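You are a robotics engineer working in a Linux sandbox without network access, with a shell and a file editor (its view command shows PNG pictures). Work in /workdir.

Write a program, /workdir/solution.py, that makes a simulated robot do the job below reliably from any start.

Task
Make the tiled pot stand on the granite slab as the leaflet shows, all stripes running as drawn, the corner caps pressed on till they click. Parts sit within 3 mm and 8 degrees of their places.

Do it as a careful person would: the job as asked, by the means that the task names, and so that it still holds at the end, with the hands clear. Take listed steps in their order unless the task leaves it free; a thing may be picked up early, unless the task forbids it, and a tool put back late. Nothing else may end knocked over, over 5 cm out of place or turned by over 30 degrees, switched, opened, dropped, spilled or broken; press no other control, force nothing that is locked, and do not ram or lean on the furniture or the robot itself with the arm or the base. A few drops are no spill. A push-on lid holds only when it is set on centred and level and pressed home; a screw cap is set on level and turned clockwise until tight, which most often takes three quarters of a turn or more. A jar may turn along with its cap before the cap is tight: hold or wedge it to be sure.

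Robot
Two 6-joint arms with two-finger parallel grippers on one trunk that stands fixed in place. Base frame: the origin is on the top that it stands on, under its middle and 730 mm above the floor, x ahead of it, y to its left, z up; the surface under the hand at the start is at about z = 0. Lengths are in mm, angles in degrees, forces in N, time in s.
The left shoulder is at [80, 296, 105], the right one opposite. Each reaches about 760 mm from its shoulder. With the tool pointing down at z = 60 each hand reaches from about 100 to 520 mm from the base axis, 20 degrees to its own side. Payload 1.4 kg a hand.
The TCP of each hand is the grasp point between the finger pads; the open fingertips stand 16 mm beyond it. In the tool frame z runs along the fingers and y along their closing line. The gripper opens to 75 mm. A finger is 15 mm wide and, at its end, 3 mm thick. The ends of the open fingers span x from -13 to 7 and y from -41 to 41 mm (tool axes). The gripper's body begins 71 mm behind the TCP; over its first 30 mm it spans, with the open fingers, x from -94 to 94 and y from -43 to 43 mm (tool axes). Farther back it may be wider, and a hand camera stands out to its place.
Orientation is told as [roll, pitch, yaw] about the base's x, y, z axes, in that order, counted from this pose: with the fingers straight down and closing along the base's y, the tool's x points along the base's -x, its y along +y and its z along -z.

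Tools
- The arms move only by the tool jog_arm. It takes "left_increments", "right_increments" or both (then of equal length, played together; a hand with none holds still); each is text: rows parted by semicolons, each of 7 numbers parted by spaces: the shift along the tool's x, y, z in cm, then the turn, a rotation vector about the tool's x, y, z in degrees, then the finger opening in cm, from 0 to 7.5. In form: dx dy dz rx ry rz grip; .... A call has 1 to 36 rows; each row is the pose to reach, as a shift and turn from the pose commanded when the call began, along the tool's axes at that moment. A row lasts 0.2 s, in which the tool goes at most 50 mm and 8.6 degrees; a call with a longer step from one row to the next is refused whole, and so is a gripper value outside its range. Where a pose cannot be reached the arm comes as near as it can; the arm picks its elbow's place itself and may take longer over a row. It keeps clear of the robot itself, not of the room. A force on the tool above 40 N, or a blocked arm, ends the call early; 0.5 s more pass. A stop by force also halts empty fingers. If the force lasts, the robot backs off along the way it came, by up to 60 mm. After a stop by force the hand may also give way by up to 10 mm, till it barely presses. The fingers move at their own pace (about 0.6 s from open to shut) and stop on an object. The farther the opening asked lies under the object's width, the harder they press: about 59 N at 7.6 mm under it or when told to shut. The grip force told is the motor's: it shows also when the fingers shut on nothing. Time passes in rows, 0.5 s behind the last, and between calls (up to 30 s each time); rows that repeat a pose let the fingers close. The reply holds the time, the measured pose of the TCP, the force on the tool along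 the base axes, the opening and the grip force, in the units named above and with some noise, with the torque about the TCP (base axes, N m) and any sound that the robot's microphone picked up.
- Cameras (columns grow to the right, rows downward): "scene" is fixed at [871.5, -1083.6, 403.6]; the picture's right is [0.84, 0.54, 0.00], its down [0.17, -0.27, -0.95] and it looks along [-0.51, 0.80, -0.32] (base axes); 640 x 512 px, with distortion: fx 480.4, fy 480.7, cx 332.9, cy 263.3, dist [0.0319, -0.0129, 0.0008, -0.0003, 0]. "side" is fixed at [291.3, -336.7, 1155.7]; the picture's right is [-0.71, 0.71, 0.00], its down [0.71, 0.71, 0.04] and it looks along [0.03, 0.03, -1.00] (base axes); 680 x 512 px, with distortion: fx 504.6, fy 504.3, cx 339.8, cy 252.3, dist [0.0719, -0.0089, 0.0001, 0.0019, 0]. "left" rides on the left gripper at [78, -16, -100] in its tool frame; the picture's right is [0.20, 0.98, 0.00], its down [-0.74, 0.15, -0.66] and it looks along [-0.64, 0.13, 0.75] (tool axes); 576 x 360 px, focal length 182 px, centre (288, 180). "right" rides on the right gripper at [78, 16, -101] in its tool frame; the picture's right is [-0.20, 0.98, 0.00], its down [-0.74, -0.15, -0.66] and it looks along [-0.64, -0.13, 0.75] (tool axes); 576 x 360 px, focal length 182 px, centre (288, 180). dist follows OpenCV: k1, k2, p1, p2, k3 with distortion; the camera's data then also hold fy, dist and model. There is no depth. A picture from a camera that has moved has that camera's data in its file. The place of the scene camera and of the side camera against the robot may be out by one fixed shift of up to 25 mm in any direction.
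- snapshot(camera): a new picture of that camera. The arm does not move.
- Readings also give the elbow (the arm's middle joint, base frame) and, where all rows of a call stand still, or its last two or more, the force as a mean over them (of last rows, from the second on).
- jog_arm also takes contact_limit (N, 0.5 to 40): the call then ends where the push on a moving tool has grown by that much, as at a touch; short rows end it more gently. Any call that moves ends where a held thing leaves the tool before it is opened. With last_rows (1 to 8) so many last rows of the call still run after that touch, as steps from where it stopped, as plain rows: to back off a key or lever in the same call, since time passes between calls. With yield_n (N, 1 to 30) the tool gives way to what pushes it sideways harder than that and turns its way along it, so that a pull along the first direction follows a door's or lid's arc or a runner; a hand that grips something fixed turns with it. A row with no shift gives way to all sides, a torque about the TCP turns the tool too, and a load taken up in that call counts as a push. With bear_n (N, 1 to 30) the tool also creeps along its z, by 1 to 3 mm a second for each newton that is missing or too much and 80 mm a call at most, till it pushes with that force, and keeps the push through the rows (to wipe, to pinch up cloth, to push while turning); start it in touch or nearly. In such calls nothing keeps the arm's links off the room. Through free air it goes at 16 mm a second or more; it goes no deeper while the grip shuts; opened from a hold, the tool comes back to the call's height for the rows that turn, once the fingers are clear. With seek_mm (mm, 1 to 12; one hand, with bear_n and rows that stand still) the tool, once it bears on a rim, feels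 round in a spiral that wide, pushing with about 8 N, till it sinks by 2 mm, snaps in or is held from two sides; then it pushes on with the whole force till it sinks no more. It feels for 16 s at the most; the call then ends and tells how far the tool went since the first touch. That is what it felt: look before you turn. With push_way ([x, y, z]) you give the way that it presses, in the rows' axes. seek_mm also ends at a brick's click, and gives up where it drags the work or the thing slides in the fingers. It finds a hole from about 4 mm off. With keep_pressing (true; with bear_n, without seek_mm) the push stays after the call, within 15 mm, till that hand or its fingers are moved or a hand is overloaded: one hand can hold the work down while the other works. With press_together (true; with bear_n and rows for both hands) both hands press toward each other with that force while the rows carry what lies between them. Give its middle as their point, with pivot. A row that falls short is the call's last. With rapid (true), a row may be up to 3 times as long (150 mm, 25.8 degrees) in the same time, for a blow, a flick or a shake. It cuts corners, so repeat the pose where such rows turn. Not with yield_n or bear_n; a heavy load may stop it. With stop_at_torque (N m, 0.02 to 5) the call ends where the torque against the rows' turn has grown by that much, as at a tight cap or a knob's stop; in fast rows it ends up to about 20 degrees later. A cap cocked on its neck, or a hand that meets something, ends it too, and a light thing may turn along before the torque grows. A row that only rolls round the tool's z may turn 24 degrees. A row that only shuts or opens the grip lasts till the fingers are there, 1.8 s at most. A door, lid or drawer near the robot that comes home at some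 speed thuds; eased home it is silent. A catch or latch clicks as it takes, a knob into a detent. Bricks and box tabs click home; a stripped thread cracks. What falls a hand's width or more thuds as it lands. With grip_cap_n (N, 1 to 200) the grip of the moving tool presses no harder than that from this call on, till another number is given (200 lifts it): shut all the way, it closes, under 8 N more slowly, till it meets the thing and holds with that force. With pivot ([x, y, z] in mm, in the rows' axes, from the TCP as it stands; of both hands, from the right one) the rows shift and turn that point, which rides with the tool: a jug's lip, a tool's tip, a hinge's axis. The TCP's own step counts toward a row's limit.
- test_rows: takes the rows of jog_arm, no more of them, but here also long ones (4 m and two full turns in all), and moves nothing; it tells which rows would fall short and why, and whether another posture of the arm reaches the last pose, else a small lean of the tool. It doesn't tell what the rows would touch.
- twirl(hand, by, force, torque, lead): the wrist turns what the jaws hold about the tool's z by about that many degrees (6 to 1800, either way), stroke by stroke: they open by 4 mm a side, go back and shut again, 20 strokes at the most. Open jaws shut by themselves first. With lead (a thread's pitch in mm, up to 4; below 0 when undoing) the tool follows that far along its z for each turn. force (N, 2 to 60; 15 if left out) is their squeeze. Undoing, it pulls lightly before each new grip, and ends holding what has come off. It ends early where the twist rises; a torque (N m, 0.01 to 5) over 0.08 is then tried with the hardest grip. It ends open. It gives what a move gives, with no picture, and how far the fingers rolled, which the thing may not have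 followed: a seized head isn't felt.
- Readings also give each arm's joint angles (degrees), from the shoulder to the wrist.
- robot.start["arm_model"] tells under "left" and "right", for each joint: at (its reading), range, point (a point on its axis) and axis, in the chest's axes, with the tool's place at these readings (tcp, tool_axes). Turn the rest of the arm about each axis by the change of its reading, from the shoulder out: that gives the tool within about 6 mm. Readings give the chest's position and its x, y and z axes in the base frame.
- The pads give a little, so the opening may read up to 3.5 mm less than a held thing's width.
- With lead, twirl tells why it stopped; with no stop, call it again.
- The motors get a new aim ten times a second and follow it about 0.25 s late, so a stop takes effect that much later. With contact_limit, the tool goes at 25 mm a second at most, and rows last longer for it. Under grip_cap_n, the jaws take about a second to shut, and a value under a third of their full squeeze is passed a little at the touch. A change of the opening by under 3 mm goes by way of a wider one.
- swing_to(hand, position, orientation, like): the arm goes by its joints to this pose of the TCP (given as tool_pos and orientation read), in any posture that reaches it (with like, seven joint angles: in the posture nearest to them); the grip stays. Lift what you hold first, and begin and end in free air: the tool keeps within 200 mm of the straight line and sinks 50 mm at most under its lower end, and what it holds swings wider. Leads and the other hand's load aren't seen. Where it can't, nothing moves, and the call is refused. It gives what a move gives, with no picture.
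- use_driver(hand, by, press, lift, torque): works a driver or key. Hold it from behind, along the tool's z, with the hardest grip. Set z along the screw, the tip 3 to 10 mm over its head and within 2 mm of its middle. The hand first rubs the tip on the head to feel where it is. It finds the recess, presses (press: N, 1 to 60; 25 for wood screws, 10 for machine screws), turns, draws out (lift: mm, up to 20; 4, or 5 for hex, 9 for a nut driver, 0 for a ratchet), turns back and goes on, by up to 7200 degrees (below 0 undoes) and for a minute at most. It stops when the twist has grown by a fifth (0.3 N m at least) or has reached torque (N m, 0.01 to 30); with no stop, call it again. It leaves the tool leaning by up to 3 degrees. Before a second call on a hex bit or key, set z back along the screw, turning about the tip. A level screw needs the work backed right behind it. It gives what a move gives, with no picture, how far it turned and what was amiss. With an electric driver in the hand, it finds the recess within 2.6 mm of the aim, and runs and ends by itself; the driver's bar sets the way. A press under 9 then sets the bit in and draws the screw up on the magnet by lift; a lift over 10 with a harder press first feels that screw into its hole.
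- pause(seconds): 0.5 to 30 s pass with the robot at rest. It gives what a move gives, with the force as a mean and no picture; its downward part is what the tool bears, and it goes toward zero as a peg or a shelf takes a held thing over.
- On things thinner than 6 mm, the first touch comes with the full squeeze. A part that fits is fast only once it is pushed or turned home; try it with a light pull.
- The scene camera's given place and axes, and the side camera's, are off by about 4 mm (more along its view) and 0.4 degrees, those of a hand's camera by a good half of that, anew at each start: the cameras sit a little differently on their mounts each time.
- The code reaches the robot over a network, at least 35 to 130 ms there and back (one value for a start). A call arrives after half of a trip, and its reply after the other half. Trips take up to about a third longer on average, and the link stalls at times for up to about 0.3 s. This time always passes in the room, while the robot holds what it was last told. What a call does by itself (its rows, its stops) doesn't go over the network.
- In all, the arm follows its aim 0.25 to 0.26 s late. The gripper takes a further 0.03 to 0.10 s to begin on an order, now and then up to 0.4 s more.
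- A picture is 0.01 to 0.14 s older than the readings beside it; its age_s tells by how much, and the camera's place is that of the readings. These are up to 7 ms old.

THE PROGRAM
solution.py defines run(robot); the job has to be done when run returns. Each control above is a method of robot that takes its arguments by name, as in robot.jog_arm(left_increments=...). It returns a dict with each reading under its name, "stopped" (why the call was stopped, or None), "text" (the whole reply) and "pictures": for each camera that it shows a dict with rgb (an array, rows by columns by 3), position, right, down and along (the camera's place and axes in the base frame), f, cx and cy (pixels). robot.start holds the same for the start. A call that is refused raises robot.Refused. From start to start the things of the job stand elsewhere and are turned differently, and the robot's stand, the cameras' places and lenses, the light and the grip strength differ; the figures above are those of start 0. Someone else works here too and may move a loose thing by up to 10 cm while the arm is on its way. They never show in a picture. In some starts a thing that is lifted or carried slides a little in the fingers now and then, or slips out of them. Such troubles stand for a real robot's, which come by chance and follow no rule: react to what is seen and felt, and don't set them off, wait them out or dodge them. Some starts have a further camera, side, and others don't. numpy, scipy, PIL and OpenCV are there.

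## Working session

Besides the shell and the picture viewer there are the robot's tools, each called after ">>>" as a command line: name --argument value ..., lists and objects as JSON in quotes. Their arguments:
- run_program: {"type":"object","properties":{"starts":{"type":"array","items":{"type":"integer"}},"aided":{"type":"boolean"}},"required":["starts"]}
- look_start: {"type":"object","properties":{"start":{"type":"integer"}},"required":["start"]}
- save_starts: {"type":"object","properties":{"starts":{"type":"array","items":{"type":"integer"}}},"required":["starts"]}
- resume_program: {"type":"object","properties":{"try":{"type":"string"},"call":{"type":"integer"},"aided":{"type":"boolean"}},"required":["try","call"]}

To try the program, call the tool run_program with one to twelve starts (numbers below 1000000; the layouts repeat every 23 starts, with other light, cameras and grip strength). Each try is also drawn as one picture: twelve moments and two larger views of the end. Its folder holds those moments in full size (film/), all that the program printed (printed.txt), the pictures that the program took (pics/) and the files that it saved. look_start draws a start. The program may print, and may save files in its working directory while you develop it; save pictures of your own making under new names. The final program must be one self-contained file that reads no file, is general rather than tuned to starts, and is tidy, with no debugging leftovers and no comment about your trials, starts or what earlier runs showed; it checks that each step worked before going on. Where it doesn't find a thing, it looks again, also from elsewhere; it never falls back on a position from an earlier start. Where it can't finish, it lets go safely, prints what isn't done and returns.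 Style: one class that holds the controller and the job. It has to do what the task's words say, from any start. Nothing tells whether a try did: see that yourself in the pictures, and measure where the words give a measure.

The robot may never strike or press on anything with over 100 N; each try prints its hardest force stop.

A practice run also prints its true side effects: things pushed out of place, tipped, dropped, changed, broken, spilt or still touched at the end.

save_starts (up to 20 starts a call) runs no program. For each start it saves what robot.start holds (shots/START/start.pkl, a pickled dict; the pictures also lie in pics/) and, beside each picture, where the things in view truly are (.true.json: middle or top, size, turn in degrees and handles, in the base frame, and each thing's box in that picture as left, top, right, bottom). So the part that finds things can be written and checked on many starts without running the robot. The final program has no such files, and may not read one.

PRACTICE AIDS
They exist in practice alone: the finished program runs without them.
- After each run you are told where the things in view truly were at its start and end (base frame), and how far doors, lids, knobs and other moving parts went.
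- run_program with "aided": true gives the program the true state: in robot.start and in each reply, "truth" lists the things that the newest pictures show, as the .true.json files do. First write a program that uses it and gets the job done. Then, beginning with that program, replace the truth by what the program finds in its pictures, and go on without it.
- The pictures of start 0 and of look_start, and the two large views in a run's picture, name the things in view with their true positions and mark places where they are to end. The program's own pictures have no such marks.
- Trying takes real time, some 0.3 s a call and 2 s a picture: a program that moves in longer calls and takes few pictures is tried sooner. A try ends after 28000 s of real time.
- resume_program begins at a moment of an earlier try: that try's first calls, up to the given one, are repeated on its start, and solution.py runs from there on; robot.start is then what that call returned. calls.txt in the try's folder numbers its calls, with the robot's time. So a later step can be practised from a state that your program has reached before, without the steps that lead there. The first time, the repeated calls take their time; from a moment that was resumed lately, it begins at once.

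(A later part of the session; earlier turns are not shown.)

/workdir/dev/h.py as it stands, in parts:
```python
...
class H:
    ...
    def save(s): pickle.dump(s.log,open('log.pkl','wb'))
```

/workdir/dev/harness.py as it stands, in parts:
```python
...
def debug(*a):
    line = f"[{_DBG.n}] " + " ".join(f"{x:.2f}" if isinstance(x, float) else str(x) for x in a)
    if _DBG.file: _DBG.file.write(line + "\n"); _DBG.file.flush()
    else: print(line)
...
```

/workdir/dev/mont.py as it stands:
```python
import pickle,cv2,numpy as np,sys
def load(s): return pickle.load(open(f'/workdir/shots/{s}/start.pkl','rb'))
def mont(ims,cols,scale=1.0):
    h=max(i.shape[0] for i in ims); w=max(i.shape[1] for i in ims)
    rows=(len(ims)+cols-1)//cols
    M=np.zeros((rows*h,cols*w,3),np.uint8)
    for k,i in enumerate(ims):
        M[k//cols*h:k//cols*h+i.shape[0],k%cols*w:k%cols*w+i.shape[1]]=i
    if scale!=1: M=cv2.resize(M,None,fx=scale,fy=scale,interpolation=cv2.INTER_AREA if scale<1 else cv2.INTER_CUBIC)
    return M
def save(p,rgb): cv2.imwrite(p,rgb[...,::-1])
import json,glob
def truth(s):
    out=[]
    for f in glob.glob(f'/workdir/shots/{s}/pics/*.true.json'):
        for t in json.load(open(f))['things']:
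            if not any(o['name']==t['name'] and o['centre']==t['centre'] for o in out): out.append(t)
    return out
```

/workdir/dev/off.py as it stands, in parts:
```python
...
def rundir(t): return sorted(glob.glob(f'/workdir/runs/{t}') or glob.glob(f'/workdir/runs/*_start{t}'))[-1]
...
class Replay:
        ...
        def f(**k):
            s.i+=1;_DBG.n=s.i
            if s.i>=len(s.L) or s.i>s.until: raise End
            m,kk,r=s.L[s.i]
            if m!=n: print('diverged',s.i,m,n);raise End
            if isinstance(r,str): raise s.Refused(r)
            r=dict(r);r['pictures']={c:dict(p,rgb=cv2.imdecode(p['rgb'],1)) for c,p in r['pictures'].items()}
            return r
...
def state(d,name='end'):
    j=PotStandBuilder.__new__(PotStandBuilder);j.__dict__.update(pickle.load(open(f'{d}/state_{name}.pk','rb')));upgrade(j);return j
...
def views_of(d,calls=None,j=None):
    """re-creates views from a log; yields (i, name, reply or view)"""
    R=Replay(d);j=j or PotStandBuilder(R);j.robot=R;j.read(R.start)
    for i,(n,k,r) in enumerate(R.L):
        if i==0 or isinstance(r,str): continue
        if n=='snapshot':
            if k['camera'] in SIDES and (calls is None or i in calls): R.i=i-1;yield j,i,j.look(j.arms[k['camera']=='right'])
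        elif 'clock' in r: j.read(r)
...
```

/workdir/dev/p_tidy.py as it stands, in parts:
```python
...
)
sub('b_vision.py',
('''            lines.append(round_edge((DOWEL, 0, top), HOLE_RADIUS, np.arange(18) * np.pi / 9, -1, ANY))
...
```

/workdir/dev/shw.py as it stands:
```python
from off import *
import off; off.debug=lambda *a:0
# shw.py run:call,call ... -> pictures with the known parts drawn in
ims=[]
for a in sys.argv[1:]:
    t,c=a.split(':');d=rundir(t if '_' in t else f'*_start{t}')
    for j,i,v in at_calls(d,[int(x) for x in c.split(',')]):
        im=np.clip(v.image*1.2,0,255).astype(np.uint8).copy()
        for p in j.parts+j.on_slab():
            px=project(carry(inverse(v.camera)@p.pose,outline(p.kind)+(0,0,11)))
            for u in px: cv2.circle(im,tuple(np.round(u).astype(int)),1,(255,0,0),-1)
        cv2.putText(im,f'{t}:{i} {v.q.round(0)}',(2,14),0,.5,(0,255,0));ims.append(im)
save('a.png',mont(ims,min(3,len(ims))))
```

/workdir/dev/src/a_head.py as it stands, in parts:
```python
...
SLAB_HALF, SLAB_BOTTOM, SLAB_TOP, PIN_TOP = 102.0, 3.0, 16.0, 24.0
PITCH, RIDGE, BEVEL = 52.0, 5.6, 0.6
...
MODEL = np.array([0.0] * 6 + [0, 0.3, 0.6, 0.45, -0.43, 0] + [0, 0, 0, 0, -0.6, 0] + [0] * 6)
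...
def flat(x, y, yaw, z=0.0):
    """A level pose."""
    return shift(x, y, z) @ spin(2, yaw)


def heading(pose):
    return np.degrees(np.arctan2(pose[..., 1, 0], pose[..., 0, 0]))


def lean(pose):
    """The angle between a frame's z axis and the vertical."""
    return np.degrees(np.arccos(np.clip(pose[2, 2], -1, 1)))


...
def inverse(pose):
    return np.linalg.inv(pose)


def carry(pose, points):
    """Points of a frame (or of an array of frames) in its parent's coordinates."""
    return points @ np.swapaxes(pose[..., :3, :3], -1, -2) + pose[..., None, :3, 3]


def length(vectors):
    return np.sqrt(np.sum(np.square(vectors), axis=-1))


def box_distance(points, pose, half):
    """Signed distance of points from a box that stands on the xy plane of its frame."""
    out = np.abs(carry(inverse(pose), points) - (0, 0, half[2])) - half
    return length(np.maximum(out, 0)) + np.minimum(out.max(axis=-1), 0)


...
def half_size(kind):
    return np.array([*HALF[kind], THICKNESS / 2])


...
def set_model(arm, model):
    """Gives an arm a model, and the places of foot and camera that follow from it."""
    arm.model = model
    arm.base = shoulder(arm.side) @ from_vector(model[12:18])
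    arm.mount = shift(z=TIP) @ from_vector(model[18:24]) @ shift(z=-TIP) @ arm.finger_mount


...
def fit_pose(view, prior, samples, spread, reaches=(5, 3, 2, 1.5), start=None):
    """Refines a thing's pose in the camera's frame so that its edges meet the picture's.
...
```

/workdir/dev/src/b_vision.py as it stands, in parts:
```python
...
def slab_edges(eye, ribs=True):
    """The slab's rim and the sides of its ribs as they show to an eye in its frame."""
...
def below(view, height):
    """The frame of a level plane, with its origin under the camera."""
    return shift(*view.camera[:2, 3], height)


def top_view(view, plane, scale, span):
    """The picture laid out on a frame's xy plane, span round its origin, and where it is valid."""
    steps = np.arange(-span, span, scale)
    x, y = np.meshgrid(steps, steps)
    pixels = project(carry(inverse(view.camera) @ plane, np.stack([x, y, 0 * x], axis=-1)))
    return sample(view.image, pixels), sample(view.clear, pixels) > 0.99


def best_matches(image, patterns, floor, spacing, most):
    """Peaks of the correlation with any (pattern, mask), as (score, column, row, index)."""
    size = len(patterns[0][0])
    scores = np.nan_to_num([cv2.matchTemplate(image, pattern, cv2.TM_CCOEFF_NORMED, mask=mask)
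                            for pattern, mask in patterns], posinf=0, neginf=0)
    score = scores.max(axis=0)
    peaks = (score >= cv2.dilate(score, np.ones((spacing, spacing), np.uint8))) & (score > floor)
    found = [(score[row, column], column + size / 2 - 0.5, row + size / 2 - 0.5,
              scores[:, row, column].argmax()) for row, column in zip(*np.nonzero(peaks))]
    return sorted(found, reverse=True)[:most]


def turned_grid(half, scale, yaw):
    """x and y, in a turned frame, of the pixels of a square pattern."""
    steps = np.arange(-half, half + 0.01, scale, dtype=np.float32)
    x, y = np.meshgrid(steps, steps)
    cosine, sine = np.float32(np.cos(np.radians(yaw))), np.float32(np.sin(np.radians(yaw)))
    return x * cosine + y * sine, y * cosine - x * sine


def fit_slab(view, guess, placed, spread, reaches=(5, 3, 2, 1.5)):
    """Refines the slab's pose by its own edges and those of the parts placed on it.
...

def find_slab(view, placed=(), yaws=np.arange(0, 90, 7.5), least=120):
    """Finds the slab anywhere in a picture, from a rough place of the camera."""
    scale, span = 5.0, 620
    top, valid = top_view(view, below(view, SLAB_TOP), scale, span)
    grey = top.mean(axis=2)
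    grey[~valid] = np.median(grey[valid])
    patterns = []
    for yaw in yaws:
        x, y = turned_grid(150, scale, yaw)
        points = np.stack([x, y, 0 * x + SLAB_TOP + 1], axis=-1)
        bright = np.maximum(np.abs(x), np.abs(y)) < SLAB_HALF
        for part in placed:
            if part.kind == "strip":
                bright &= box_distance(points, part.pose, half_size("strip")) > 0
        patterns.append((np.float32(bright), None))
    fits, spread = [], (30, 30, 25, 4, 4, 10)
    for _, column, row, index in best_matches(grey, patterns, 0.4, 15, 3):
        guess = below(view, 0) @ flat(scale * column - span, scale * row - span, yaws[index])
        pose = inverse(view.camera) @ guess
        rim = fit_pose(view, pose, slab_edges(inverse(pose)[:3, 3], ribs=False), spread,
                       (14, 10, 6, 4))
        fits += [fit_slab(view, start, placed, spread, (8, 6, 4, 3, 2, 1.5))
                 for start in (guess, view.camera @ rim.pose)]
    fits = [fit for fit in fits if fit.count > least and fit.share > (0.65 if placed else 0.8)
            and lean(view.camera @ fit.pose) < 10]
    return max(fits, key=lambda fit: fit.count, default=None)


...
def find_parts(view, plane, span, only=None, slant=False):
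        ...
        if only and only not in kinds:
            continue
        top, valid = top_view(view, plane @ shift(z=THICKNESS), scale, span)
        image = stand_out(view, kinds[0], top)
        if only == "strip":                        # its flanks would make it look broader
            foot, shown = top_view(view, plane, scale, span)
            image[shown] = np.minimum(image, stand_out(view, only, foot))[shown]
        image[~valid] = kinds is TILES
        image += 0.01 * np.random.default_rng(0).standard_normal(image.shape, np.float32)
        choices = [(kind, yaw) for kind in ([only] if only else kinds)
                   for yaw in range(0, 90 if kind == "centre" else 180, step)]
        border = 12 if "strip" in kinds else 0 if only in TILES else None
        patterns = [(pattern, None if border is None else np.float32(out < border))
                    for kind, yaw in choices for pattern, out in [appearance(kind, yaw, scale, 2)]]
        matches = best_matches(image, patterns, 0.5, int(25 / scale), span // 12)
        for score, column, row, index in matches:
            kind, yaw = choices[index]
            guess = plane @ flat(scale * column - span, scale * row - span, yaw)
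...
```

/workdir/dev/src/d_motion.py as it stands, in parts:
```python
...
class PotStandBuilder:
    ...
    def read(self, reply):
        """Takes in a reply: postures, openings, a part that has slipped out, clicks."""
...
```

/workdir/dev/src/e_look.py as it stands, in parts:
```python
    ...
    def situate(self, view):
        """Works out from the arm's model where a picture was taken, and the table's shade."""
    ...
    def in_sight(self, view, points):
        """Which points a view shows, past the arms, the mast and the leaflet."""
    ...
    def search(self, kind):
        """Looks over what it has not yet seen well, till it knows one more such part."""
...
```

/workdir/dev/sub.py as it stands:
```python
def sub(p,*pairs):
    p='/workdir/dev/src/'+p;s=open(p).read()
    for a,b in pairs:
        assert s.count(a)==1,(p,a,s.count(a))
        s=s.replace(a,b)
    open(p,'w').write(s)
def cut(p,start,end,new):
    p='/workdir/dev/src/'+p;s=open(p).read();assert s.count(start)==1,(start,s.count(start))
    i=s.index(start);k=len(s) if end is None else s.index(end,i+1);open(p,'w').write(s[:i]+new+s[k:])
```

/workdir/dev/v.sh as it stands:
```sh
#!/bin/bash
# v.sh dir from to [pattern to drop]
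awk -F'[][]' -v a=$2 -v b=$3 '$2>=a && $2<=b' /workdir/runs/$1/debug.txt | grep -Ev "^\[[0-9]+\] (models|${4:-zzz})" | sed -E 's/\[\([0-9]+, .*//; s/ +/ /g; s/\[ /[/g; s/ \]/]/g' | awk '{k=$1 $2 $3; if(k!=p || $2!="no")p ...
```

View /workdir/dev/a.png

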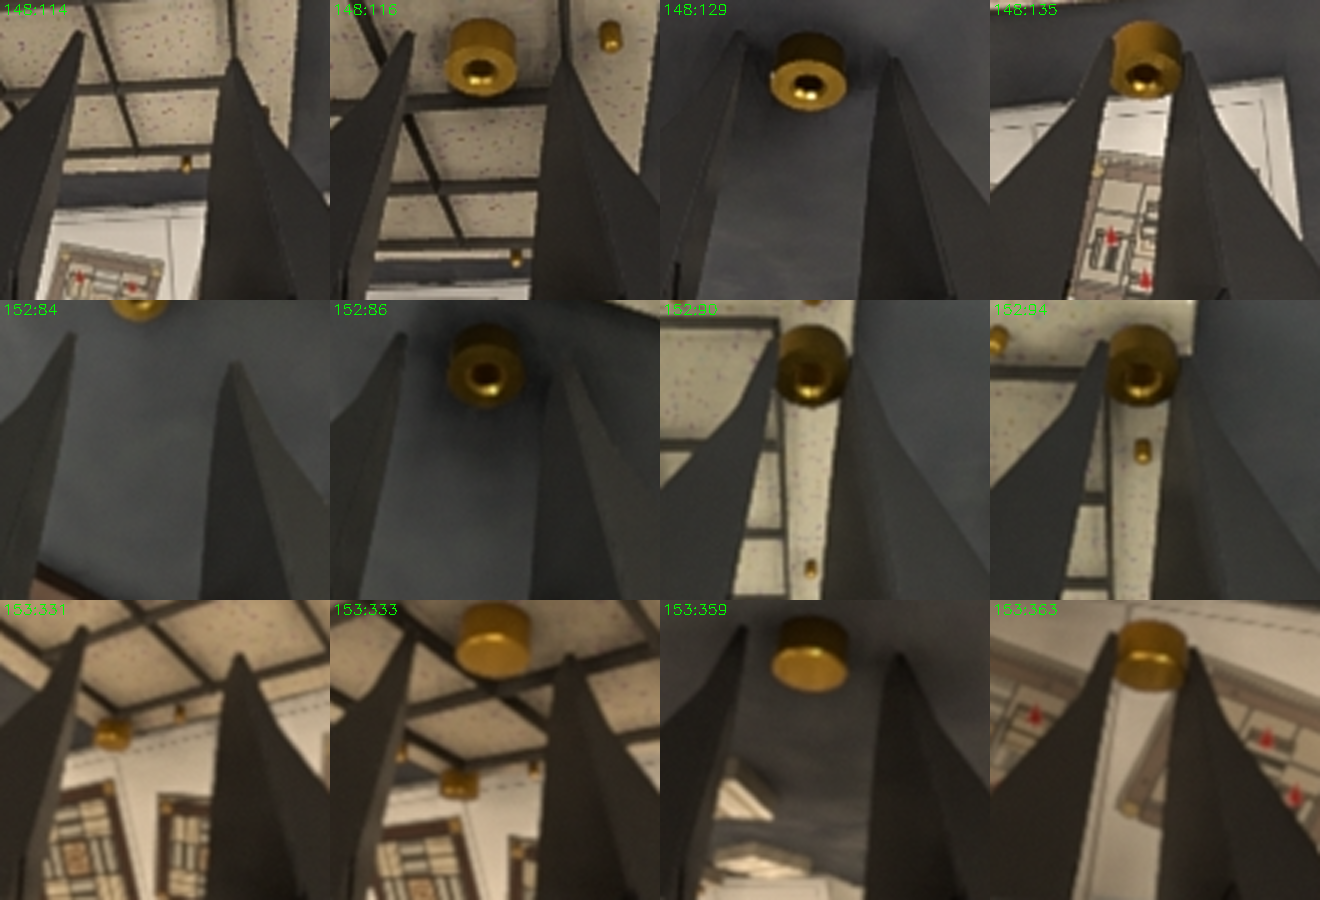

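```bash
cd /workdir/dev; ./v.sh 022_start153 0 126 'descend|follow' | grep -Ev "^\[[0-9]+\] (part|held|closed|opened|pick)" | cut -c1-175 | head -40; grep "models" ../runs/022_start153/debug.txt | tr '\n' ';' | sed 's/models //g'; python3 shw.py 022_start153:110,120,122,124,127,253
```

```text
[14] fingers 0.99 [2.07 -0.27 -3.99]
[24] fingers 1.00 [-2.09 1.22 0.77]
[24] leaflet 465.00 5.00 0.00 0.74 0.37
[89] leaflet 285.00 325.00 -6.00 0.30 0.29
[89] plan {'cap': np.int64(3), 'strip': np.int64(3), 'centre': np.int64(0), 'grey': np.int64(0), 'cream': np.int64(2)}
[89] choose cap right [170.83 -159.33] tilt 0.00 2.70
[99] slab [-1.34 0.35 0.43 0.33 -0.58 -0.44] 373 0.99 
[99] MISS cap 6 [0.17 -1.03 30.89 -0.13 -1.22 1.01] [-1.5 -1.4 -0.5]
[101] slab [1.6 1.2 0.07 -0.21 -0.04 0.34] 325 0.98 
[101] MISS cap 2 [0.17 -1.29 11.67 -0.21 0.35 -0.12] [0.2 -0.1 0.8]
[103] slab [-0.22 0.11 -0.44 -0.03 -0.03 0.01] 315 0.97 
[103] MISS cap 2 [-0.82 0.84 5.13 -0.16 -0.2 -0.11] [0.9 -2. 7.3]
[105] slab [-0.08 -0.01 0.5 0.02 0.02 -0.02] 323 0.98 
[105] MISS cap 2 [1.13 0.07 8.76 -0.06 -0.11 -0.22] [0. 0.1 0.]
[106] heard snap 1
[107] slab [0.13 -0.09 0.03 -0.05 -0.02 0.04] 307 0.97 
[107] MISS cap 2 [0.5 -0.4 -1.12 -0.24 0.69 -0.07] [1. 0.1 7.6]
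[110] slab [-1.21 -0.7 0.99 0.24 -0.58 -0.18] 351 0.99 
[110] JUDGE cap [-0.14 -0.14 -0.34 -0.06 -0.04 -0.] 0.98 1.00 True
[110] choose cap left [114.47 130.3] tilt 0.00 3.43
[120] slab [-0.52 1.16 0.72 -0.23 0.45 0.14] 122 0.36 
[120] slab sought None
[122] slab [-3.52 2.66 -1.04 0.23 0.59 -1.19] 156 0.37 
[122] slab sought None
[124] slab [3.9 -1.85 -0.22 -0.16 -1.75 0.23] 136 0.31 
[124] slab sought None
[14] 1 0 0.47;[60] 1 1 9.88;[89] 1 2 14.32;
```

View /workdir/dev/a.png

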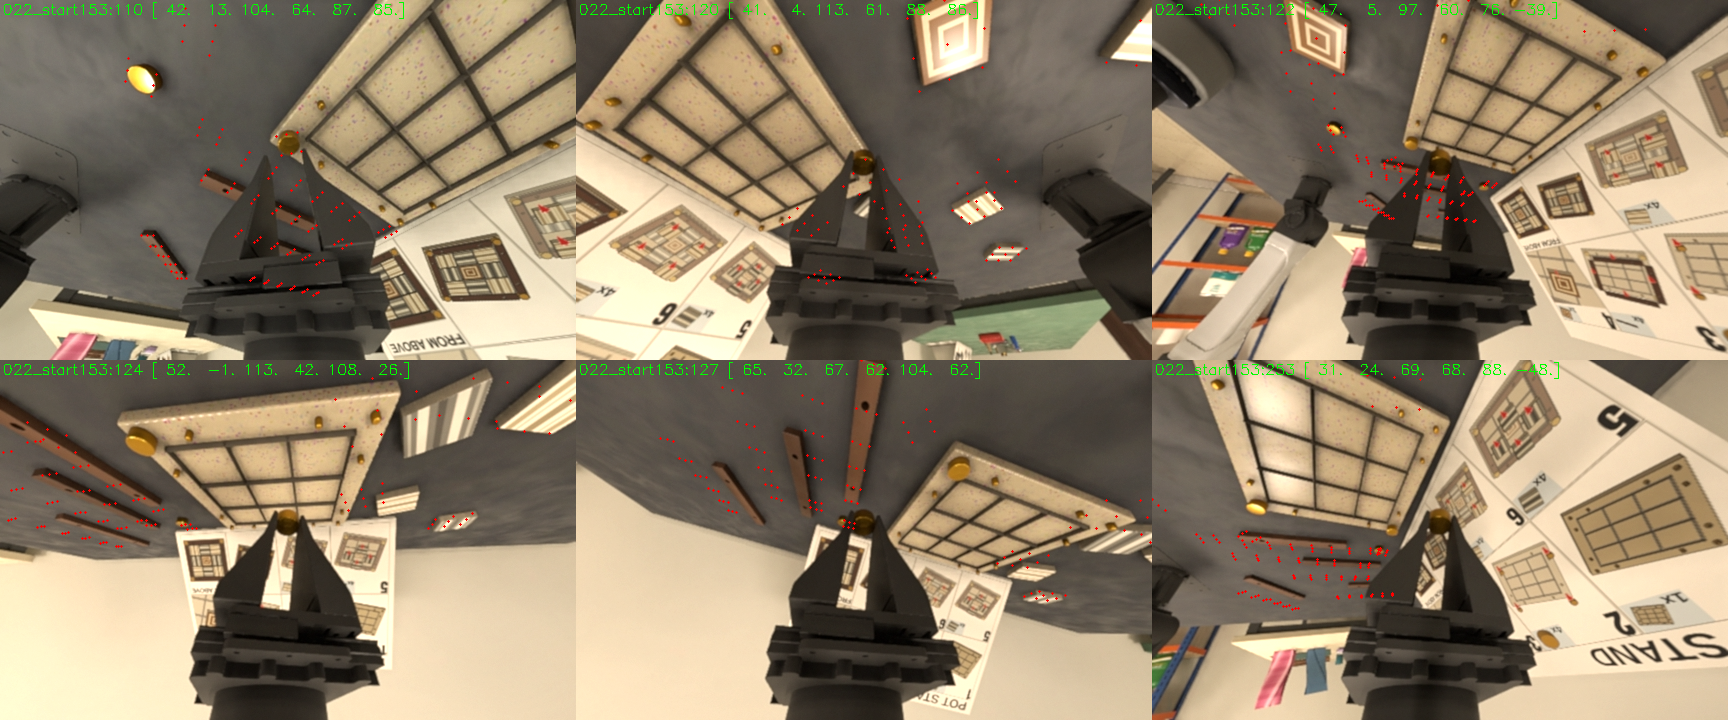

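```bash
cd /workdir/dev; for d in ../runs/015_* ../runs/02*; do s=${d##*start}; echo "$((s%23)) ${d##*/} $(grep models $d/debug.txt | tail -1 | sed 's/models //') | $(grep leaflet $d/debug.txt | grep -v File | head -3| sed -E 's/.*leaflet //; s/\.00//g' | tr '\n' ';') none=$(grep -c 'sought None' $d/debug.txt)"; done | sort -n
```

```text
0 015_start69 [71] 9 9 149.13 | 545 -70 44 0.54 0.27;565 -85 44 0.62 0.27; none=3
0 020_start92 [69] 9 10 177.64 | 545 -65 44 0.58 0.29;565 -90 44 0.65 0.28; none=3
0 021_start115 [73] 9 10 191.69 | 550 -70 44 0.54 0.27;565 -90 44 0.63 0.27; none=4
1 015_start70 [66] 9 9 103.06 | 515 -25 -44 0.46 0.34;525 -15 -44 0.63 0.32; none=4
1 020_start93 [62] 10 9 105.16 | 525 -15 -46 0.51 0.34;525 -10 -46 0.59 0.35; none=2
1 021_start116 [72] 9 9 61.59 | 520 -25 -46 0.45 0.32;525 -15 -46 0.63 0.27; none=1
2 015_start71 [58] 9 10 119.31 | 525 -55 0 0.86 0.26;520 -55 0 0.69 0.25; none=1
2 021_start94 [60] 9 10 107.91 | 525 -55 0 0.86 0.27;525 -55 0 0.73 0.26; none=6
3 015_start72 [77] 9 9 144.77 | 595 -105 38 0.49 0.27;610 -110 44 0.70 0.22; none=18
3 020_start95 [79] 9 9 71.89 | 595 -105 38 0.49 0.27;610 -110 44 0.68 0.23; none=1
3 021_start118 [86] 9 9 74.85 | 600 -105 38 0.50 0.28;605 -110 44 0.71 0.24; none=4
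4 015_start73 [58] 9 11 146.76 | 520 -45 0 0.89 0.31;520 -40 0 0.74 0.29; none=1
4 022_start142 [56] 9 11 65.34 | 520 -45 0 0.88 0.30;520 -40 0 0.78 0.30; none=1
5 015_start74 [57] 9 11 94.82 | 560 -20 44 0.59 0.22;565 -25 44 0.69 0.22; none=8
5 020_start97 [58] 9 10 119.34 | 560 -20 44 0.59 0.22;565 -25 44 0.69 0.22; none=12
5 021_start120 [61] 9 10 117.59 | 560 -20 44 0.58 0.22;565 -25 44 0.66 0.22; none=2
6 020_start98 [67] 9 9 134.57 | 550 5 48 0.53 0.20;555 -5 44 0.67 0.24; none=2
6 021_start121 [65] 9 11 123.87 | 555 0 44 0.58 0.22;560 -10 44 0.69 0.24; none=8
7 015_start76 [59] 9 11 128.12 | 535 -25 0 0.80 0.28;535 -20 0 0.66 0.25; none=0
7 022_start145 [62] 9 11 62.56 | 535 -25 0 0.82 0.28;535 -20 0 0.67 0.27; none=0
8 015_start77 [71] 9 9 92.45 | 560 10 -46 0.59 0.23;560 15 -44 0.67 0.28; none=0
9 015_start78 [58] 9 11 112.38 | 535 -50 0 0.81 0.29;530 -45 0 0.67 0.28; none=1
9 020_start101 [65] 9 11 79.91 | 535 -50 0 0.82 0.28;530 -50 0 0.68 0.27; none=5
9 021_start124 [57] 9 11 186.65 | 535 -45 0 0.80 0.29;530 -50 0 0.64 0.28; none=3
10 022_start148 [61] 10 9 101.94 | 520 -30 0 0.82 0.41;525 -25 0 0.64 0.36; none=0
10 022_start171 [56] 11 9 77.47 | 520 -30 0 0.83 0.43;525 -25 0 0.70 0.37; none=1
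11 015_start80 [63] 10 9 121.58 | 555 5 -48 0.54 0.28;550 5 -44 0.70 0.28; none=1
11 020_start103 [62] 10 9 136.91 | 550 5 -48 0.58 0.30;550 5 -44 0.68 0.34; none=1
11 021_start126 [72] 11 9 112.21 | 560 5 -48 0.44 0.31;555 10 -46 0.67 0.28; none=1
12 015_start81 [56] 10 10 146.12 | 530 220 0 0.79 0.33;535 215 0 0.67 0.34; none=0
13 022_start151 [64] 9 10 52.07 | 555 -190 0 0.79 0.30;555 -180 0 0.62 0.28; none=0
13 022_start174 [59] 9 10 64.57 | 555 -190 0 0.79 0.29;560 -180 0 0.62 0.28; none=0
14 022_start152 [67] 10 9 59.13 | 530 190 4 0.51 0.36;535 190 0 0.70 0.28; none=4
14 022_start175 [65] 11 9 60.05 | 525 205 0 0.49 0.28;535 185 0 0.67 0.32; none=1
15 022_start153 [89] 1 2 14.32 | 465 5 0 0.74 0.37;285 325 -6 0.30 0.29; none=38
15 022_start176 [62] 2 1 2.76 | 465 5 0 0.79 0.36;475 10 0 0.60 0.30; none=4
16 015_start85 [63] 9 9 61.98 | 570 -95 44 0.60 0.26;560 -85 44 0.66 0.26; none=0
16 020_start108 [65] 9 9 52.10 | 560 -85 42 0.57 0.23;560 -85 44 0.74 0.27; none=0
16 021_start131 [66] 9 9 64.87 | 560 -85 44 0.60 0.23;560 -85 44 0.66 0.26; none=0
17 020_start86 [60] 9 9 51.55 | 545 85 0 0.85 0.35;545 80 0 0.76 0.34; none=0
18 020_start87 [61] 9 10 60.15 | 540 -140 0 0.84 0.27;540 -155 0 0.59 0.25; none=1
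19 020_start88 [63] 11 9 96.32 | 535 260 0 0.81 0.33;525 275 0 0.59 0.26; none=1
20 021_start89 [69] 11 9 73.46 | 535 145 0 0.80 0.37;530 140 0 0.78 0.30; none=0
21 020_start113 [60] 10 9 106.60 | 540 60 4 0.72 0.44;540 50 0 0.59 0.44; none=1
21 021_start136 [61] 10 9 155.65 | 540 55 4 0.72 0.45;540 50 0 0.63 0.43; none=0
21 021_start90 [61] 10 9 115.09 | 540 55 4 0.71 0.45;540 50 0 0.62 0.43; none=1
22 022_start160 [58] 9 9 91.88 | 500 -170 -4 0.80 0.32;505 -155 -4 0.62 0.27; none=4
22 022_start183 [58] 10 9 76.67 | 500 -165 -4 0.84 0.31;505 -150 -4 0.58 0.26; none=4
```

```bash
cd /workdir/dev; cat > t85.py <<'E'
from off import *
import off; off.debug=lambda *a:0
S=[]
for run in ['022_start153','022_start176','022_start160','022_start183','022_start142','021_start115','021_start120','022_start152','021_start136','021_start118','022_start151','021_start126']:
    d=rundir(run); s=int(run.split('start')[1])
    T=[t for t in truth(s%23) if 'slab' in t['name']][0]; slab=flat(*T['centre'][:2],T['yaw'])
    end=int(re.findall(r'\[(\d+)\] choose',open(d+'/debug.txt').read())[0])
    fin=state(d)
    for j,i,v in views_of(d,set(range(end+1))):
        v.arm.finger_mount=fin.arms[v.arm.name=='right'].finger_mount; set_model(v.arm,MODEL); j.situate(v)
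        pts=carry(slab,np.array([(x,y,16.) for x in range(-90,91,30) for y in range(-90,91,30)]))
        vis=j.in_sight(v,pts).mean(); dist=length(v.camera[:3,3]-slab[:3,3])
        S.append(Record(run=run,i=i,image=cv2.imencode('.png',v.image)[1],clear=cv2.imencode('.png',v.clear)[1],camera=v.camera,held=None,slab=slab,vis=vis,dist=dist,table=v.table,tint=v.tint))
        if i>=end: break
pickle.dump(S,open('fs.pkl','wb')); print(len(S),sum(v.vis>0.6 for v in S))
E
python3 t85.py
cat > t86.py <<'E'
from off import *
import off; off.debug=lambda *a:0
from multiprocessing import Pool
S=pickle.load(open('fs.pkl','rb'))
def one(v):
    v=Record(**v.__dict__); v.image=cv2.imdecode(v.image,1); v.clear=cv2.imdecode(v.clear,0)
    t=time.process_time(); f=find_slab(v); t=time.process_time()-t
    if f is None: return 0,t
    P=v.camera@f.pose
    ok=length((P-v.slab)[:2,3])<45 and abs((heading(P)-heading(v.slab)+45)%90-45)<9
    return (1 if ok else -1),t
R=Pool(2).map(one,S)
for run in dict.fromkeys(v.run for v in S):
    r=[(x,v) for (x,t),v in zip(R,S) if v.run==run]
    print(run,'well seen',sum(x==1 for x,v in r if v.vis>0.6),'/',sum(v.vis>0.6 for x,v in r),'others',sum(x==1 for x,v in r if v.vis<=0.6),'wrong',[v.i for x,v in r if x<0],'missed',[v.i for x,v in r if x==0 and v.vis>0.6][:8])
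print(np.mean([t for x,t in R]))
E
python3 t86.py
```

```text
335 275
022_start153 well seen 4 / 33 others 0 wrong [60] missed [6, 16, 18, 22, 28, 30, 32, 35]
022_start176 well seen 5 / 33 others 0 wrong [] missed [6, 16, 18, 22, 28, 30, 32, 35]
022_start160 well seen 11 / 18 others 2 wrong [] missed [6, 24, 30, 44, 47, 50, 55]
022_start183 well seen 11 / 18 others 2 wrong [] missed [24, 28, 31, 34, 37, 39, 51]
022_start142 well seen 18 / 19 others 2 wrong [] missed [43]
021_start115 well seen 15 / 20 others 3 wrong [] missed [6, 10, 39, 44, 57]
021_start120 well seen 14 / 20 others 0 wrong [] missed [12, 28, 39, 42, 46, 57]
022_start152 well seen 19 / 22 others 0 wrong [] missed [16, 33, 50]
021_start136 well seen 18 / 22 others 1 wrong [] missed [47, 57, 66, 75]
021_start118 well seen 18 / 27 others 0 wrong [] missed [6, 28, 31, 34, 44, 46, 50, 52]
022_start151 well seen 15 / 20 others 1 wrong [] missed [35, 45, 47, 53, 55]
021_start126 well seen 15 / 23 others 0 wrong [] missed [16, 28, 38, 43, 49, 57, 60, 66]
0.33070175705671634
```

```bash
cd /workdir/dev; cat > t87.py <<'E'
from off import *
S=pickle.load(open('fs.pkl','rb'))
ims=[]
for run,i in [('022_start153',6),('022_start153',18),('022_start153',60),('022_start183',28),('021_start115',39),('021_start118',34),('021_start126',38),('021_start120',42)]:
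    v=[v for v in S if v.run==run and v.i==i][0]; v.image=cv2.imdecode(v.image,1); v.clear=cv2.imdecode(v.clear,0)
    top,valid=top_view(v,below(v,SLAB_TOP+2),3.0,480)
    grey=top.mean(2); 
    closed=cv2.morphologyEx(grey,cv2.MORPH_CLOSE,np.ones((7,7),np.uint8))
    ridge=(closed-grey)/(closed+20)*cv2.erode(np.uint8(valid),np.ones((5,5),np.uint8))
    a=(top*valid[...,None]).astype(np.uint8); cv2.putText(a,f'{run[-3:]}:{i}',(2,14),0,.5,(0,255,0))
    ims+= [a,np.dstack([np.clip(ridge*400,0,255).astype(np.uint8)]*3)]
save('a.png',mont(ims,4))
E
python3 t87.py
```

```text
(no output)
```

View /workdir/dev/a.png

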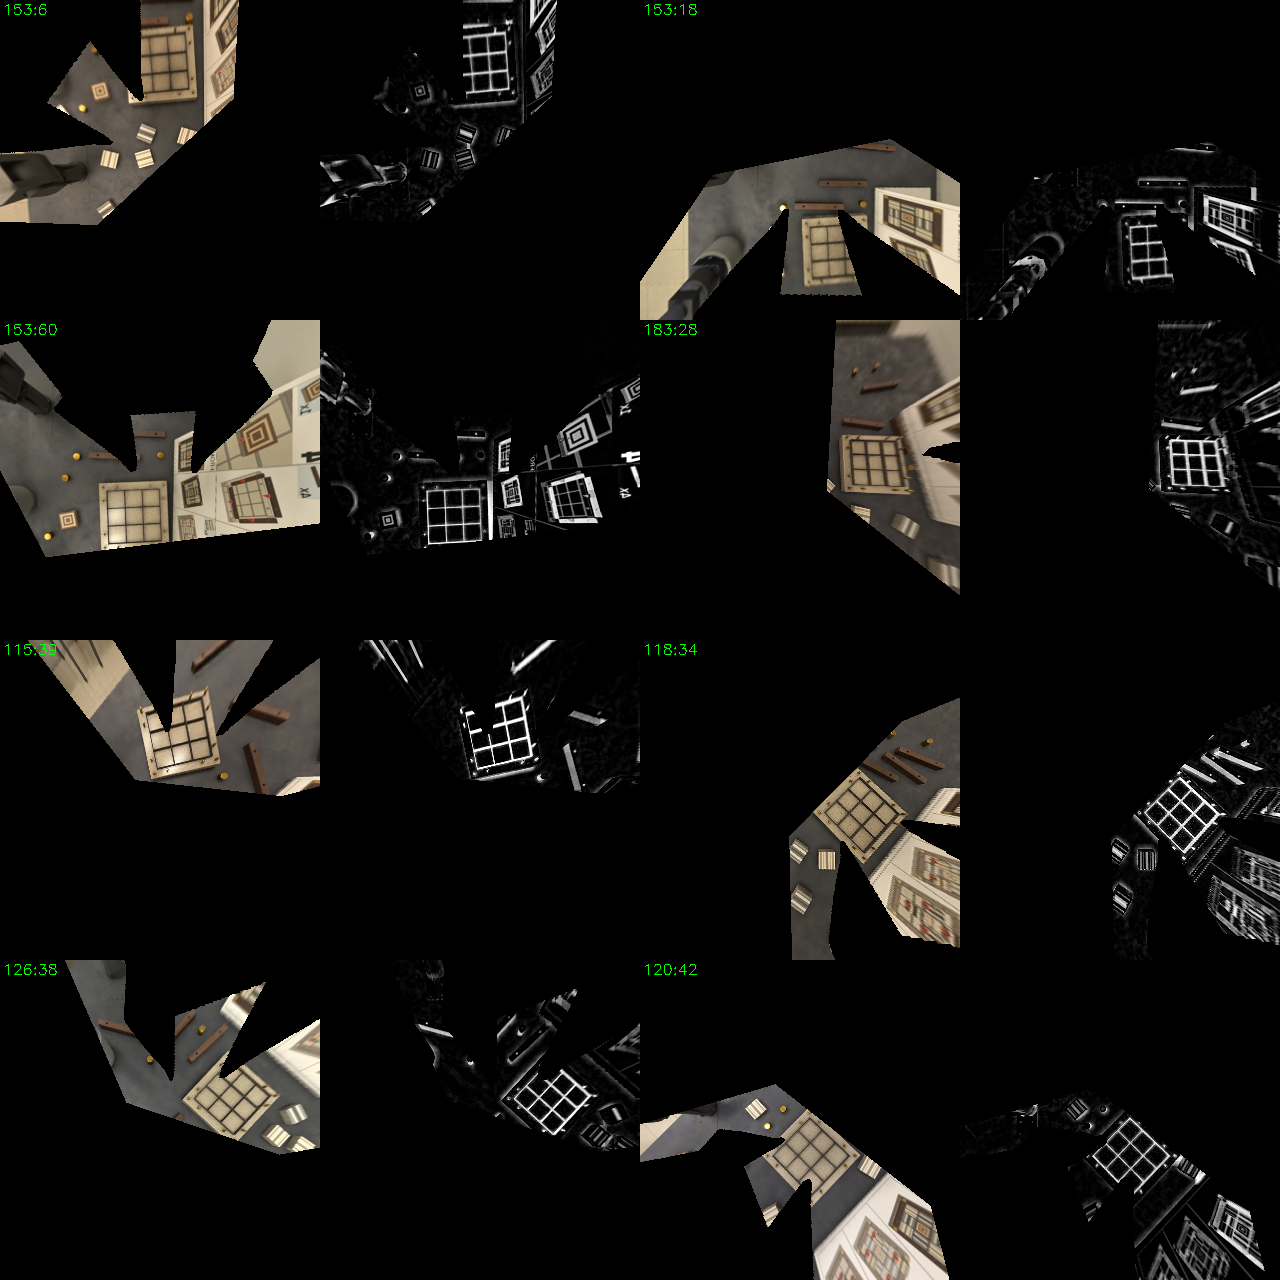

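```bash
cd /workdir/dev; cat > p3.py <<'E'
from sub import *
cut('b_vision.py','def find_slab(','    fits = [fit for fit in fits if fit.count > least','''def slab_guesses(view, placed, yaws):
    """Yields rough poses of the slab: where a picture shows its dark grid, or a bright square."""
    scale, span = 5.0, 620
    top, valid = top_view(view, below(view, SLAB_TOP), scale, span)
    grey = top.mean(axis=2)
    grey[~valid] = np.median(grey[valid])
    closed = cv2.morphologyEx(grey, cv2.MORPH_CLOSE, np.ones((5, 5), np.uint8))
    lines = cv2.GaussianBlur(np.minimum(1 - grey / (closed + 1), 0.3) * valid, (0, 0), 0.8)
    grids, squares = [], []
    for yaw in yaws:
        x, y = np.abs(turned_grid(100, scale, yaw))
        beside = np.minimum(*np.abs(np.abs(np.array([x, y]) - PITCH) - PITCH / 2))
        beside = np.maximum(beside, np.maximum(x, y) - 1.5 * PITCH)
        grids.append((np.float32(np.exp(-(beside / 8) ** 2)), None))
        x, y = turned_grid(150, scale, yaw)
        points = np.stack([x, y, 0 * x + SLAB_TOP + 1], axis=-1)
        bright = np.maximum(np.abs(x), np.abs(y)) < SLAB_HALF
        for part in placed:
            if part.kind == "strip":
                bright &= box_distance(points, part.pose, half_size("strip")) > 0
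        squares.append((np.float32(bright), None))
    matches = best_matches(lines, grids, 0.3, 9, 3) + best_matches(grey, squares, 0.4, 15, 3)
    for _, column, row, index in matches:
        yield below(view, 0) @ flat(scale * column - span, scale * row - span, yaws[index])


def find_slab(view, placed=(), yaws=np.arange(0, 90, 7.5), least=120):
    """Finds the slab anywhere in a picture, from a rough place of the camera."""
    fits, spread = [], (30, 30, 25, 4, 4, 10)
    for guess in slab_guesses(view, placed, yaws):
        pose = inverse(view.camera) @ guess
        rim = fit_pose(view, pose, slab_edges(inverse(pose)[:3, 3], ribs=False), spread,
                       (14, 10, 6, 4))
        fits += [fit_slab(view, start, placed, spread, (8, 6, 4, 3, 2, 1.5))
                 for start in (guess, view.camera @ rim.pose)]
''')
E
PYTHONPATH=. python3 p3.py; python3 t86.py
```

```text
022_start153 well seen 4 / 33 others 0 wrong [60] missed [6, 16, 18, 22, 28, 30, 32, 35]
022_start176 well seen 5 / 33 others 0 wrong [] missed [6, 16, 18, 22, 28, 30, 32, 35]
022_start160 well seen 11 / 18 others 2 wrong [] missed [6, 24, 30, 44, 47, 50, 55]
022_start183 well seen 11 / 18 others 2 wrong [] missed [24, 28, 31, 34, 37, 39, 51]
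022_start142 well seen 18 / 19 others 2 wrong [] missed [43]
021_start115 well seen 15 / 20 others 3 wrong [] missed [6, 10, 39, 44, 57]
021_start120 well seen 14 / 20 others 0 wrong [] missed [12, 28, 39, 42, 46, 57]
022_start152 well seen 19 / 22 others 0 wrong [] missed [16, 33, 50]
021_start136 well seen 18 / 22 others 1 wrong [] missed [47, 57, 66, 75]
021_start118 well seen 18 / 27 others 0 wrong [] missed [6, 28, 31, 34, 44, 46, 50, 52]
022_start151 well seen 15 / 20 others 1 wrong [] missed [35, 45, 47, 53, 55]
021_start126 well seen 15 / 23 others 0 wrong [] missed [16, 28, 38, 43, 49, 57, 60, 66]
0.45108185911641824
```

```bash
cd /workdir/dev; cat > t88.py <<'E'
from off import *
S=pickle.load(open('fs.pkl','rb'))
ims=[]
for run,i in [('022_start153',6),('022_start153',18),('022_start153',60),('022_start183',28),('021_start115',39),('021_start118',34),('021_start126',38),('021_start120',42)]:
    v=[v for v in S if v.run==run and v.i==i][0]; v.image=cv2.imdecode(v.image,1); v.clear=cv2.imdecode(v.clear,0)
    print(run,i,v.slab[:2,3],heading(v.slab)%90)
    for g in slab_guesses(v,(),np.arange(0,90,7.5)):
        f=fit_slab(v,g,(),(30,30,25,4,4,10),(8,6,4,3,2,1.5)); P=v.camera@f.pose
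        if length((g-v.slab)[:2,3])<70: print('   ',g[:2,3].round(),heading(g).round(),'->',P[:3,3].round(),f.count,round(f.share,2),lean(P).round(1),getattr(f,'groups',0))
E
python3 t88.py
```

```text
022_start153 6 [343. -11.] 87.0
022_start153 18 [343. -11.] 87.0
022_start153 60 [343. -11.] 87.0
    [346.  43.] 0.0 -> [347.  39.   1.] 448 1.0 1.9 [(168, 1.0), (168, 1.0), (74, 1.0), (38, 1.0)]
022_start183 28 [ 323. -141.] 4.0
021_start115 39 [ 354. -350.] 79.0
    [ 344. -350.] 82.0 -> [ 347. -359.   -0.] 176 0.4 6.4 [(151, 0.73), (153, 0.16), (64, 0.41), (76, 0.21)]
021_start118 34 [ 465. -181.] 48.0
    [ 440. -186.] 45.0 -> [ 444. -186.   -2.] 268 0.61 3.0 [(168, 0.31), (168, 0.89), (38, 0.84), (64, 0.53)]
021_start126 38 [410. 156.] 45.0
    [400. 165.] 45.0 -> [397. 167.   2.] 275 0.63 1.5 [(164, 0.89), (155, 0.25), (69, 0.96), (49, 0.49)]
021_start120 42 [ 400. -145.] 45.0
```

```bash
cd /workdir/dev; cat > p4.py <<'E'
from sub import *
sub('b_vision.py',
('''    grids, squares = [], []
''','''    grids, squares = [], []
'''),
('''    matches = best_matches(lines, grids, 0.3, 9, 3) + best_matches(grey, squares, 0.4, 15, 3)
''','''    matches = best_matches(lines, grids, 0.3, 9, 3) + best_matches(grey / 50, squares, 0.4, 15, 3)
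'''),
('''    size = len(patterns[0][0])
''','''    size = len(patterns[0][0])
    image = image + 0.01 * np.random.default_rng(0).standard_normal(image.shape, np.float32)
'''),
('''    """Peaks of the correlation with any (pattern, mask), as (score, column, row, index)."""
''','''    """Peaks of the correlation with any (pattern, mask), as (score, column, row, index).

    A little grain is added, lest blank areas match everything.
    """
'''),
('''        image += 0.01 * np.random.default_rng(0).standard_normal(image.shape, np.float32)
''',''),
)
E
PYTHONPATH=. python3 p4.py; python3 t88.py; python3 t86.py
```

```text
022_start153 6 [343. -11.] 87.0
    [342.  16.] 82.0 -> [340.  24.   6.] 191 0.47 1.8 [(152, 0.39), (136, 0.66), (68, 0.03), (54, 0.72)]
    [337. -34.] 82.0 -> [336. -25.   8.] 380 1.0 2.0 [(143, 1.0), (126, 0.99), (67, 1.0), (45, 1.0)]
    [387. -44.] 82.0 -> [388. -31.   7.] 312 0.64 2.2 [(168, 0.68), (168, 0.77), (76, 0.76), (73, 0.12)]
022_start153 18 [343. -11.] 87.0
    [286. -16.] 0.0 -> [284. -11.  -4.] 288 0.68 1.9 [(156, 0.73), (166, 0.69), (34, 0.18), (70, 0.76)]
    [336. -16.] 0.0 -> [336. -14.  -5.] 342 0.99 1.9 [(114, 0.99), (122, 0.99), (46, 1.0), (63, 0.98)]
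    [336.  34.] 0.0 -> [338.  38.  -5.] 217 0.69 2.0 [(126, 0.69), (127, 0.75), (38, 0.89), (24, 0.04)]
022_start153 60 [343. -11.] 87.0
    [346.  38.] 0.0 -> [347.  39.   1.] 448 1.0 1.9 [(168, 1.0), (168, 1.0), (74, 1.0), (38, 1.0)]
    [346. -12.] 0.0 -> [345. -13.   1.] 303 0.63 1.9 [(168, 0.68), (168, 0.75), (76, 0.76), (68, 0.06)]
    [346.  43.] 0.0 -> [347.  39.   1.] 448 1.0 1.9 [(168, 1.0), (168, 1.0), (74, 1.0), (38, 1.0)]
022_start183 28 [ 323. -141.] 4.0
    [ 262. -111.] 82.0 -> [ 270. -113.   -7.] 133 0.3 1.4 [(168, 0.21), (168, 0.52), (71, 0.08), (42, 0.1)]
    [ 312. -111.] 82.0 -> [ 332. -121.  -13.] 449 0.92 4.6 [(168, 0.83), (168, 0.96), (76, 0.99), (76, 0.96)]
021_start115 39 [ 354. -350.] 79.0
    [ 374. -315.] 75.0 -> [ 378. -323.   -9.] 163 0.36 5.9 [(165, 0.33), (168, 0.34), (54, 0.24), (71, 0.54)]
    [ 364. -365.] 75.0 -> [ 364. -365.   -1.] 239 0.54 4.1 [(151, 0.74), (154, 0.27), (64, 0.97), (76, 0.3)]
    [ 319. -300.] 75.0 -> [ 316. -289.    5.] 177 0.45 2.5 [(144, 0.6), (156, 0.54), (33, 0.06), (64, 0.06)]
    [ 344. -350.] 82.0 -> [ 347. -359.   -0.] 176 0.4 6.4 [(151, 0.73), (153, 0.16), (64, 0.41), (76, 0.21)]
021_start118 34 [ 465. -181.] 48.0
    [ 460. -171.] 45.0 -> [ 458. -171.   -0.] 447 0.99 3.9 [(168, 0.98), (168, 1.0), (47, 1.0), (67, 1.0)]
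    [ 495. -131.] 45.0 -> [ 493. -134.    3.] 356 0.77 3.4 [(165, 0.92), (161, 0.77), (71, 0.39), (64, 0.83)]
    [ 495. -206.] 45.0 -> [ 496. -207.   -3.] 298 0.64 3.8 [(168, 0.7), (168, 0.79), (57, 0.7), (76, 0.11)]
    [ 440. -186.] 45.0 -> [ 444. -186.   -2.] 268 0.61 3.0 [(168, 0.31), (168, 0.89), (38, 0.84), (64, 0.53)]
021_start126 38 [410. 156.] 45.0
    [415. 150.] 45.0 -> [412. 151.   2.] 436 0.99 1.0 [(157, 1.0), (154, 0.97), (73, 1.0), (56, 1.0)]
    [455. 185.] 45.0 -> [450. 187.   3.] 290 0.65 1.3 [(166, 0.77), (162, 0.68), (59, 0.14), (56, 0.8)]
    [380. 185.] 45.0 -> [376. 189.   3.] 297 0.75 1.0 [(154, 0.77), (141, 0.84), (63, 0.86), (38, 0.16)]
    [400. 165.] 45.0 -> [397. 167.   2.] 275 0.63 1.5 [(164, 0.89), (155, 0.25), (69, 0.96), (49, 0.49)]
021_start120 42 [ 400. -145.] 45.0
    [ 398. -137.] 45.0 -> [ 397. -139.    7.] 430 1.0 2.8 [(168, 1.0), (156, 0.99), (61, 1.0), (46, 1.0)]
    [ 363. -172.] 45.0 -> [ 360. -175.    4.] 282 0.69 3.0 [(160, 0.79), (152, 0.74), (59, 0.1), (37, 1.0)]
    [363. -97.] 45.0 -> [ 361. -102.    8.] 279 0.67 2.9 [(154, 0.73), (145, 0.79), (52, 0.83), (66, 0.15)]
022_start153 well seen 28 / 33 others 2 wrong [56, 60, 69, 71] missed [30]
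022_start176 well seen 31 / 33 others 2 wrong [] missed [28, 32]
022_start160 well seen 16 / 18 others 2 wrong [] missed [6, 55]
022_start183 well seen 18 / 18 others 2 wrong [] missed []
022_start142 well seen 19 / 19 others 2 wrong [] missed []
021_start115 well seen 15 / 20 others 4 wrong [] missed [6, 10, 39, 44, 57]
021_start120 well seen 19 / 20 others 0 wrong [] missed [57]
022_start152 well seen 21 / 22 others 0 wrong [] missed [50]
021_start136 well seen 22 / 22 others 2 wrong [] missed []
021_start118 well seen 27 / 27 others 2 wrong [] missed []
022_start151 well seen 19 / 20 others 1 wrong [] missed [47]
021_start126 well seen 18 / 23 others 0 wrong [] missed [16, 43, 49, 57, 66]
0.8117915544776118
```

```bash
cd /workdir/dev; grep -h "slab sought (" ../runs/015_*/debug.txt ../runs/02*/debug.txt | sed -E 's/np\.(int|float)64//g; s/array//; s/ +/ /g; s/([0-9]\.[0-9]{2})[0-9]+/\1/g; s/slab sought//' | python3 -c "
import sys,re
n=0
for l in sys.stdin:
    g=re.findall(r'\((\d+), ([\d.]+)\)',l); m=min(float(b) for a,b in g if int(a)>9); n+=1
    off=[float(x) for x in re.search(r'\(\[(.*?)\]',l)[1].split(',')]
    if m<=0.5 or abs(off[0])+abs(off[1])>20: print(l.strip()[:150])
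print(n)"; grep -c "sought None" ../runs/020_start97/debug.txt; grep -B1 -A1 "sought None" ../runs/020_start97/debug.txt | grep -v sought | sed -E 's/ +/ /g' | cut -c1-150 | head -24
```

```text
[83]  (([ 4.24, -3.65, -4.63, -1.18, -0.23, -0.1 ]), (127), (0.77), [(49, 0.35), (28, 1.0), (41, 0.93), (45, 0.98)])
[169]  (([ 1.02, -4.9 , -0.08, 0.24, -0.24, -0.24]), (222), (0.68), [(143, 0.99), (118, 0.2), (56, 1.0), (9, 0.11)])
[452]  (([ 0.7 , 0.08, -0.05, -0.23, -0.19, -0.03]), (1364), (0.92), [(676, 0.92), (729, 0.95), (37, 1.0), (35, 0.17)])
[511]  (([ 1.08, 1.35, 0.39, -0.06, 0.31, 0.19]), (1349), (0.88), [(692, 0.87), (761, 0.91), (36, 0.44), (36, 1.0)])
[228]  (([ 0.65, -0.29, 0.31, -0.04, -0.09, -0.14]), (379), (0.85), [(197, 0.84), (150, 0.95), (45, 0.42), (52, 0.98)])
[235]  (([-1.42, -1.33, 0.53, -0.01, 0.12, -0.15]), (454), (0.92), [(206, 0.97), (186, 0.96), (38, 0.42), (60, 1.0)])
[178]  (([ 0.63, 0.22, 0.42, 0.06, -0.23, 0.05]), (333), (0.94), [(141, 0.98), (122, 0.99), (30, 0.5), (60, 0.98)])
[443]  (([ 2.86, 0.72, -0.25, 0.22, -0.27, -0.25]), (1349), (0.90), [(670, 0.91), (750, 0.94), (38, 1.0), (36, 0.06)])
[85]  (([-5.55, 6.21, -5.84, 1.41, -0.4 , -0.13]), (127), (0.82), [(43, 0.47), (23, 0.83), (39, 1.0), (49, 1.0)])
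[188]  (([ 2.94, 0.03, -1.68, 0.12, 0.59, 0.14]), (143), (0.82), [(34, 0.24), (45, 1.0), (50, 0.94), (44, 0.98)])
[253]  (([ 60.89, -16.12, -1.04, -0.28, -1.05, 0.24]), (445), (1.0), [(163, 1.0), (166, 1.0), (51, 1.0), (65, 1.0)])
20
12
[88] slab [ 3.55 0.53 -0.53 0.3 0.8 0.39] 145 0.91 [(23, 0.39), (49, 1.0), (50, 0.98), (38, 1.0)]
[88] MISS cap 0 [ 3.54 3.53 31.68 -1.44 0.63 -1.42] [-1.4 -1.5 -0.5]
--
[90] slab [ 0.12 -0.73 0.29 -0.18 -0.12 -0.05] 124 0.90 [(19, 0.42), (33, 0.94), (48, 0.98), (38, 1.0)]
[90] MISS cap 1 [-0.33 -0.62 11.68 -0.08 -0.08 -0.03] [ 0.8 0. -0.3]
--
[92] slab [-0.04 -0.46 -0.63 -0.02 -0.05 -0.12] 118 0.89 [(19, 0.37), (32, 0.97), (43, 0.98), (38, 1.0)]
[92] MISS cap 2 [ 0.14 -0.78 6.76 0.36 0.2 -0.06] [-0.6 1.3 8.5]
--
[94] slab [-0.01 0.32 0.43 -0.02 0.03 0.06] 127 0.90 [(20, 0.45), (35, 0.94), (48, 0.98), (38, 1.0)]
[94] MISS cap 1 [-0.07 -0.2 12.25 -0.27 0.15 0.06] [-0.7 0.2 0.3]
--
[96] slab [ 0.04 -0.47 -0.45 0.07 0.02 -0.1 ] 118 0.89 [(19, 0.37), (33, 0.97), (43, 0.95), (38, 1.0)]
[96] MISS cap 2 [-0.03 -0.91 7.66 0.29 0.12 -0.05] [ 0.7 1.3 10.5]
--
[98] slab [-0.11 -0.17 0.21 0.1 -0.11 -0.24] 116 0.92 [(16, 0.38), (32, 1.0), (40, 1.0), (38, 1.0)]
[98] MISS cap 2 [-0.91 -0.46 8.01 1.45 2.38 -0.59] [-2.7 -0.1 6.3]
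--
[102] slab [ 0.27 0.81 0.44 -0.1 0.12 0.37] 125 0.91 [(18, 0.44), (34, 0.97), (48, 0.96), (38, 1.0)]
[102] MISS cap 1 [ 0.5 0.27 11.17 -0.48 -0.14 -0.38] [-0.2 -0.4 0.5]
--
[104] slab [-0.33 -0.3 -0.86 -0.01 0.01 -0.07] 119 0.90 [(18, 0.39), (33, 0.97), (43, 0.98), (38, 1.0)]
[104] MISS cap 2 [-0.17 -1.07 8.03 0.55 0.44 -0.21] [0.5 1.5 9.4]
--
```

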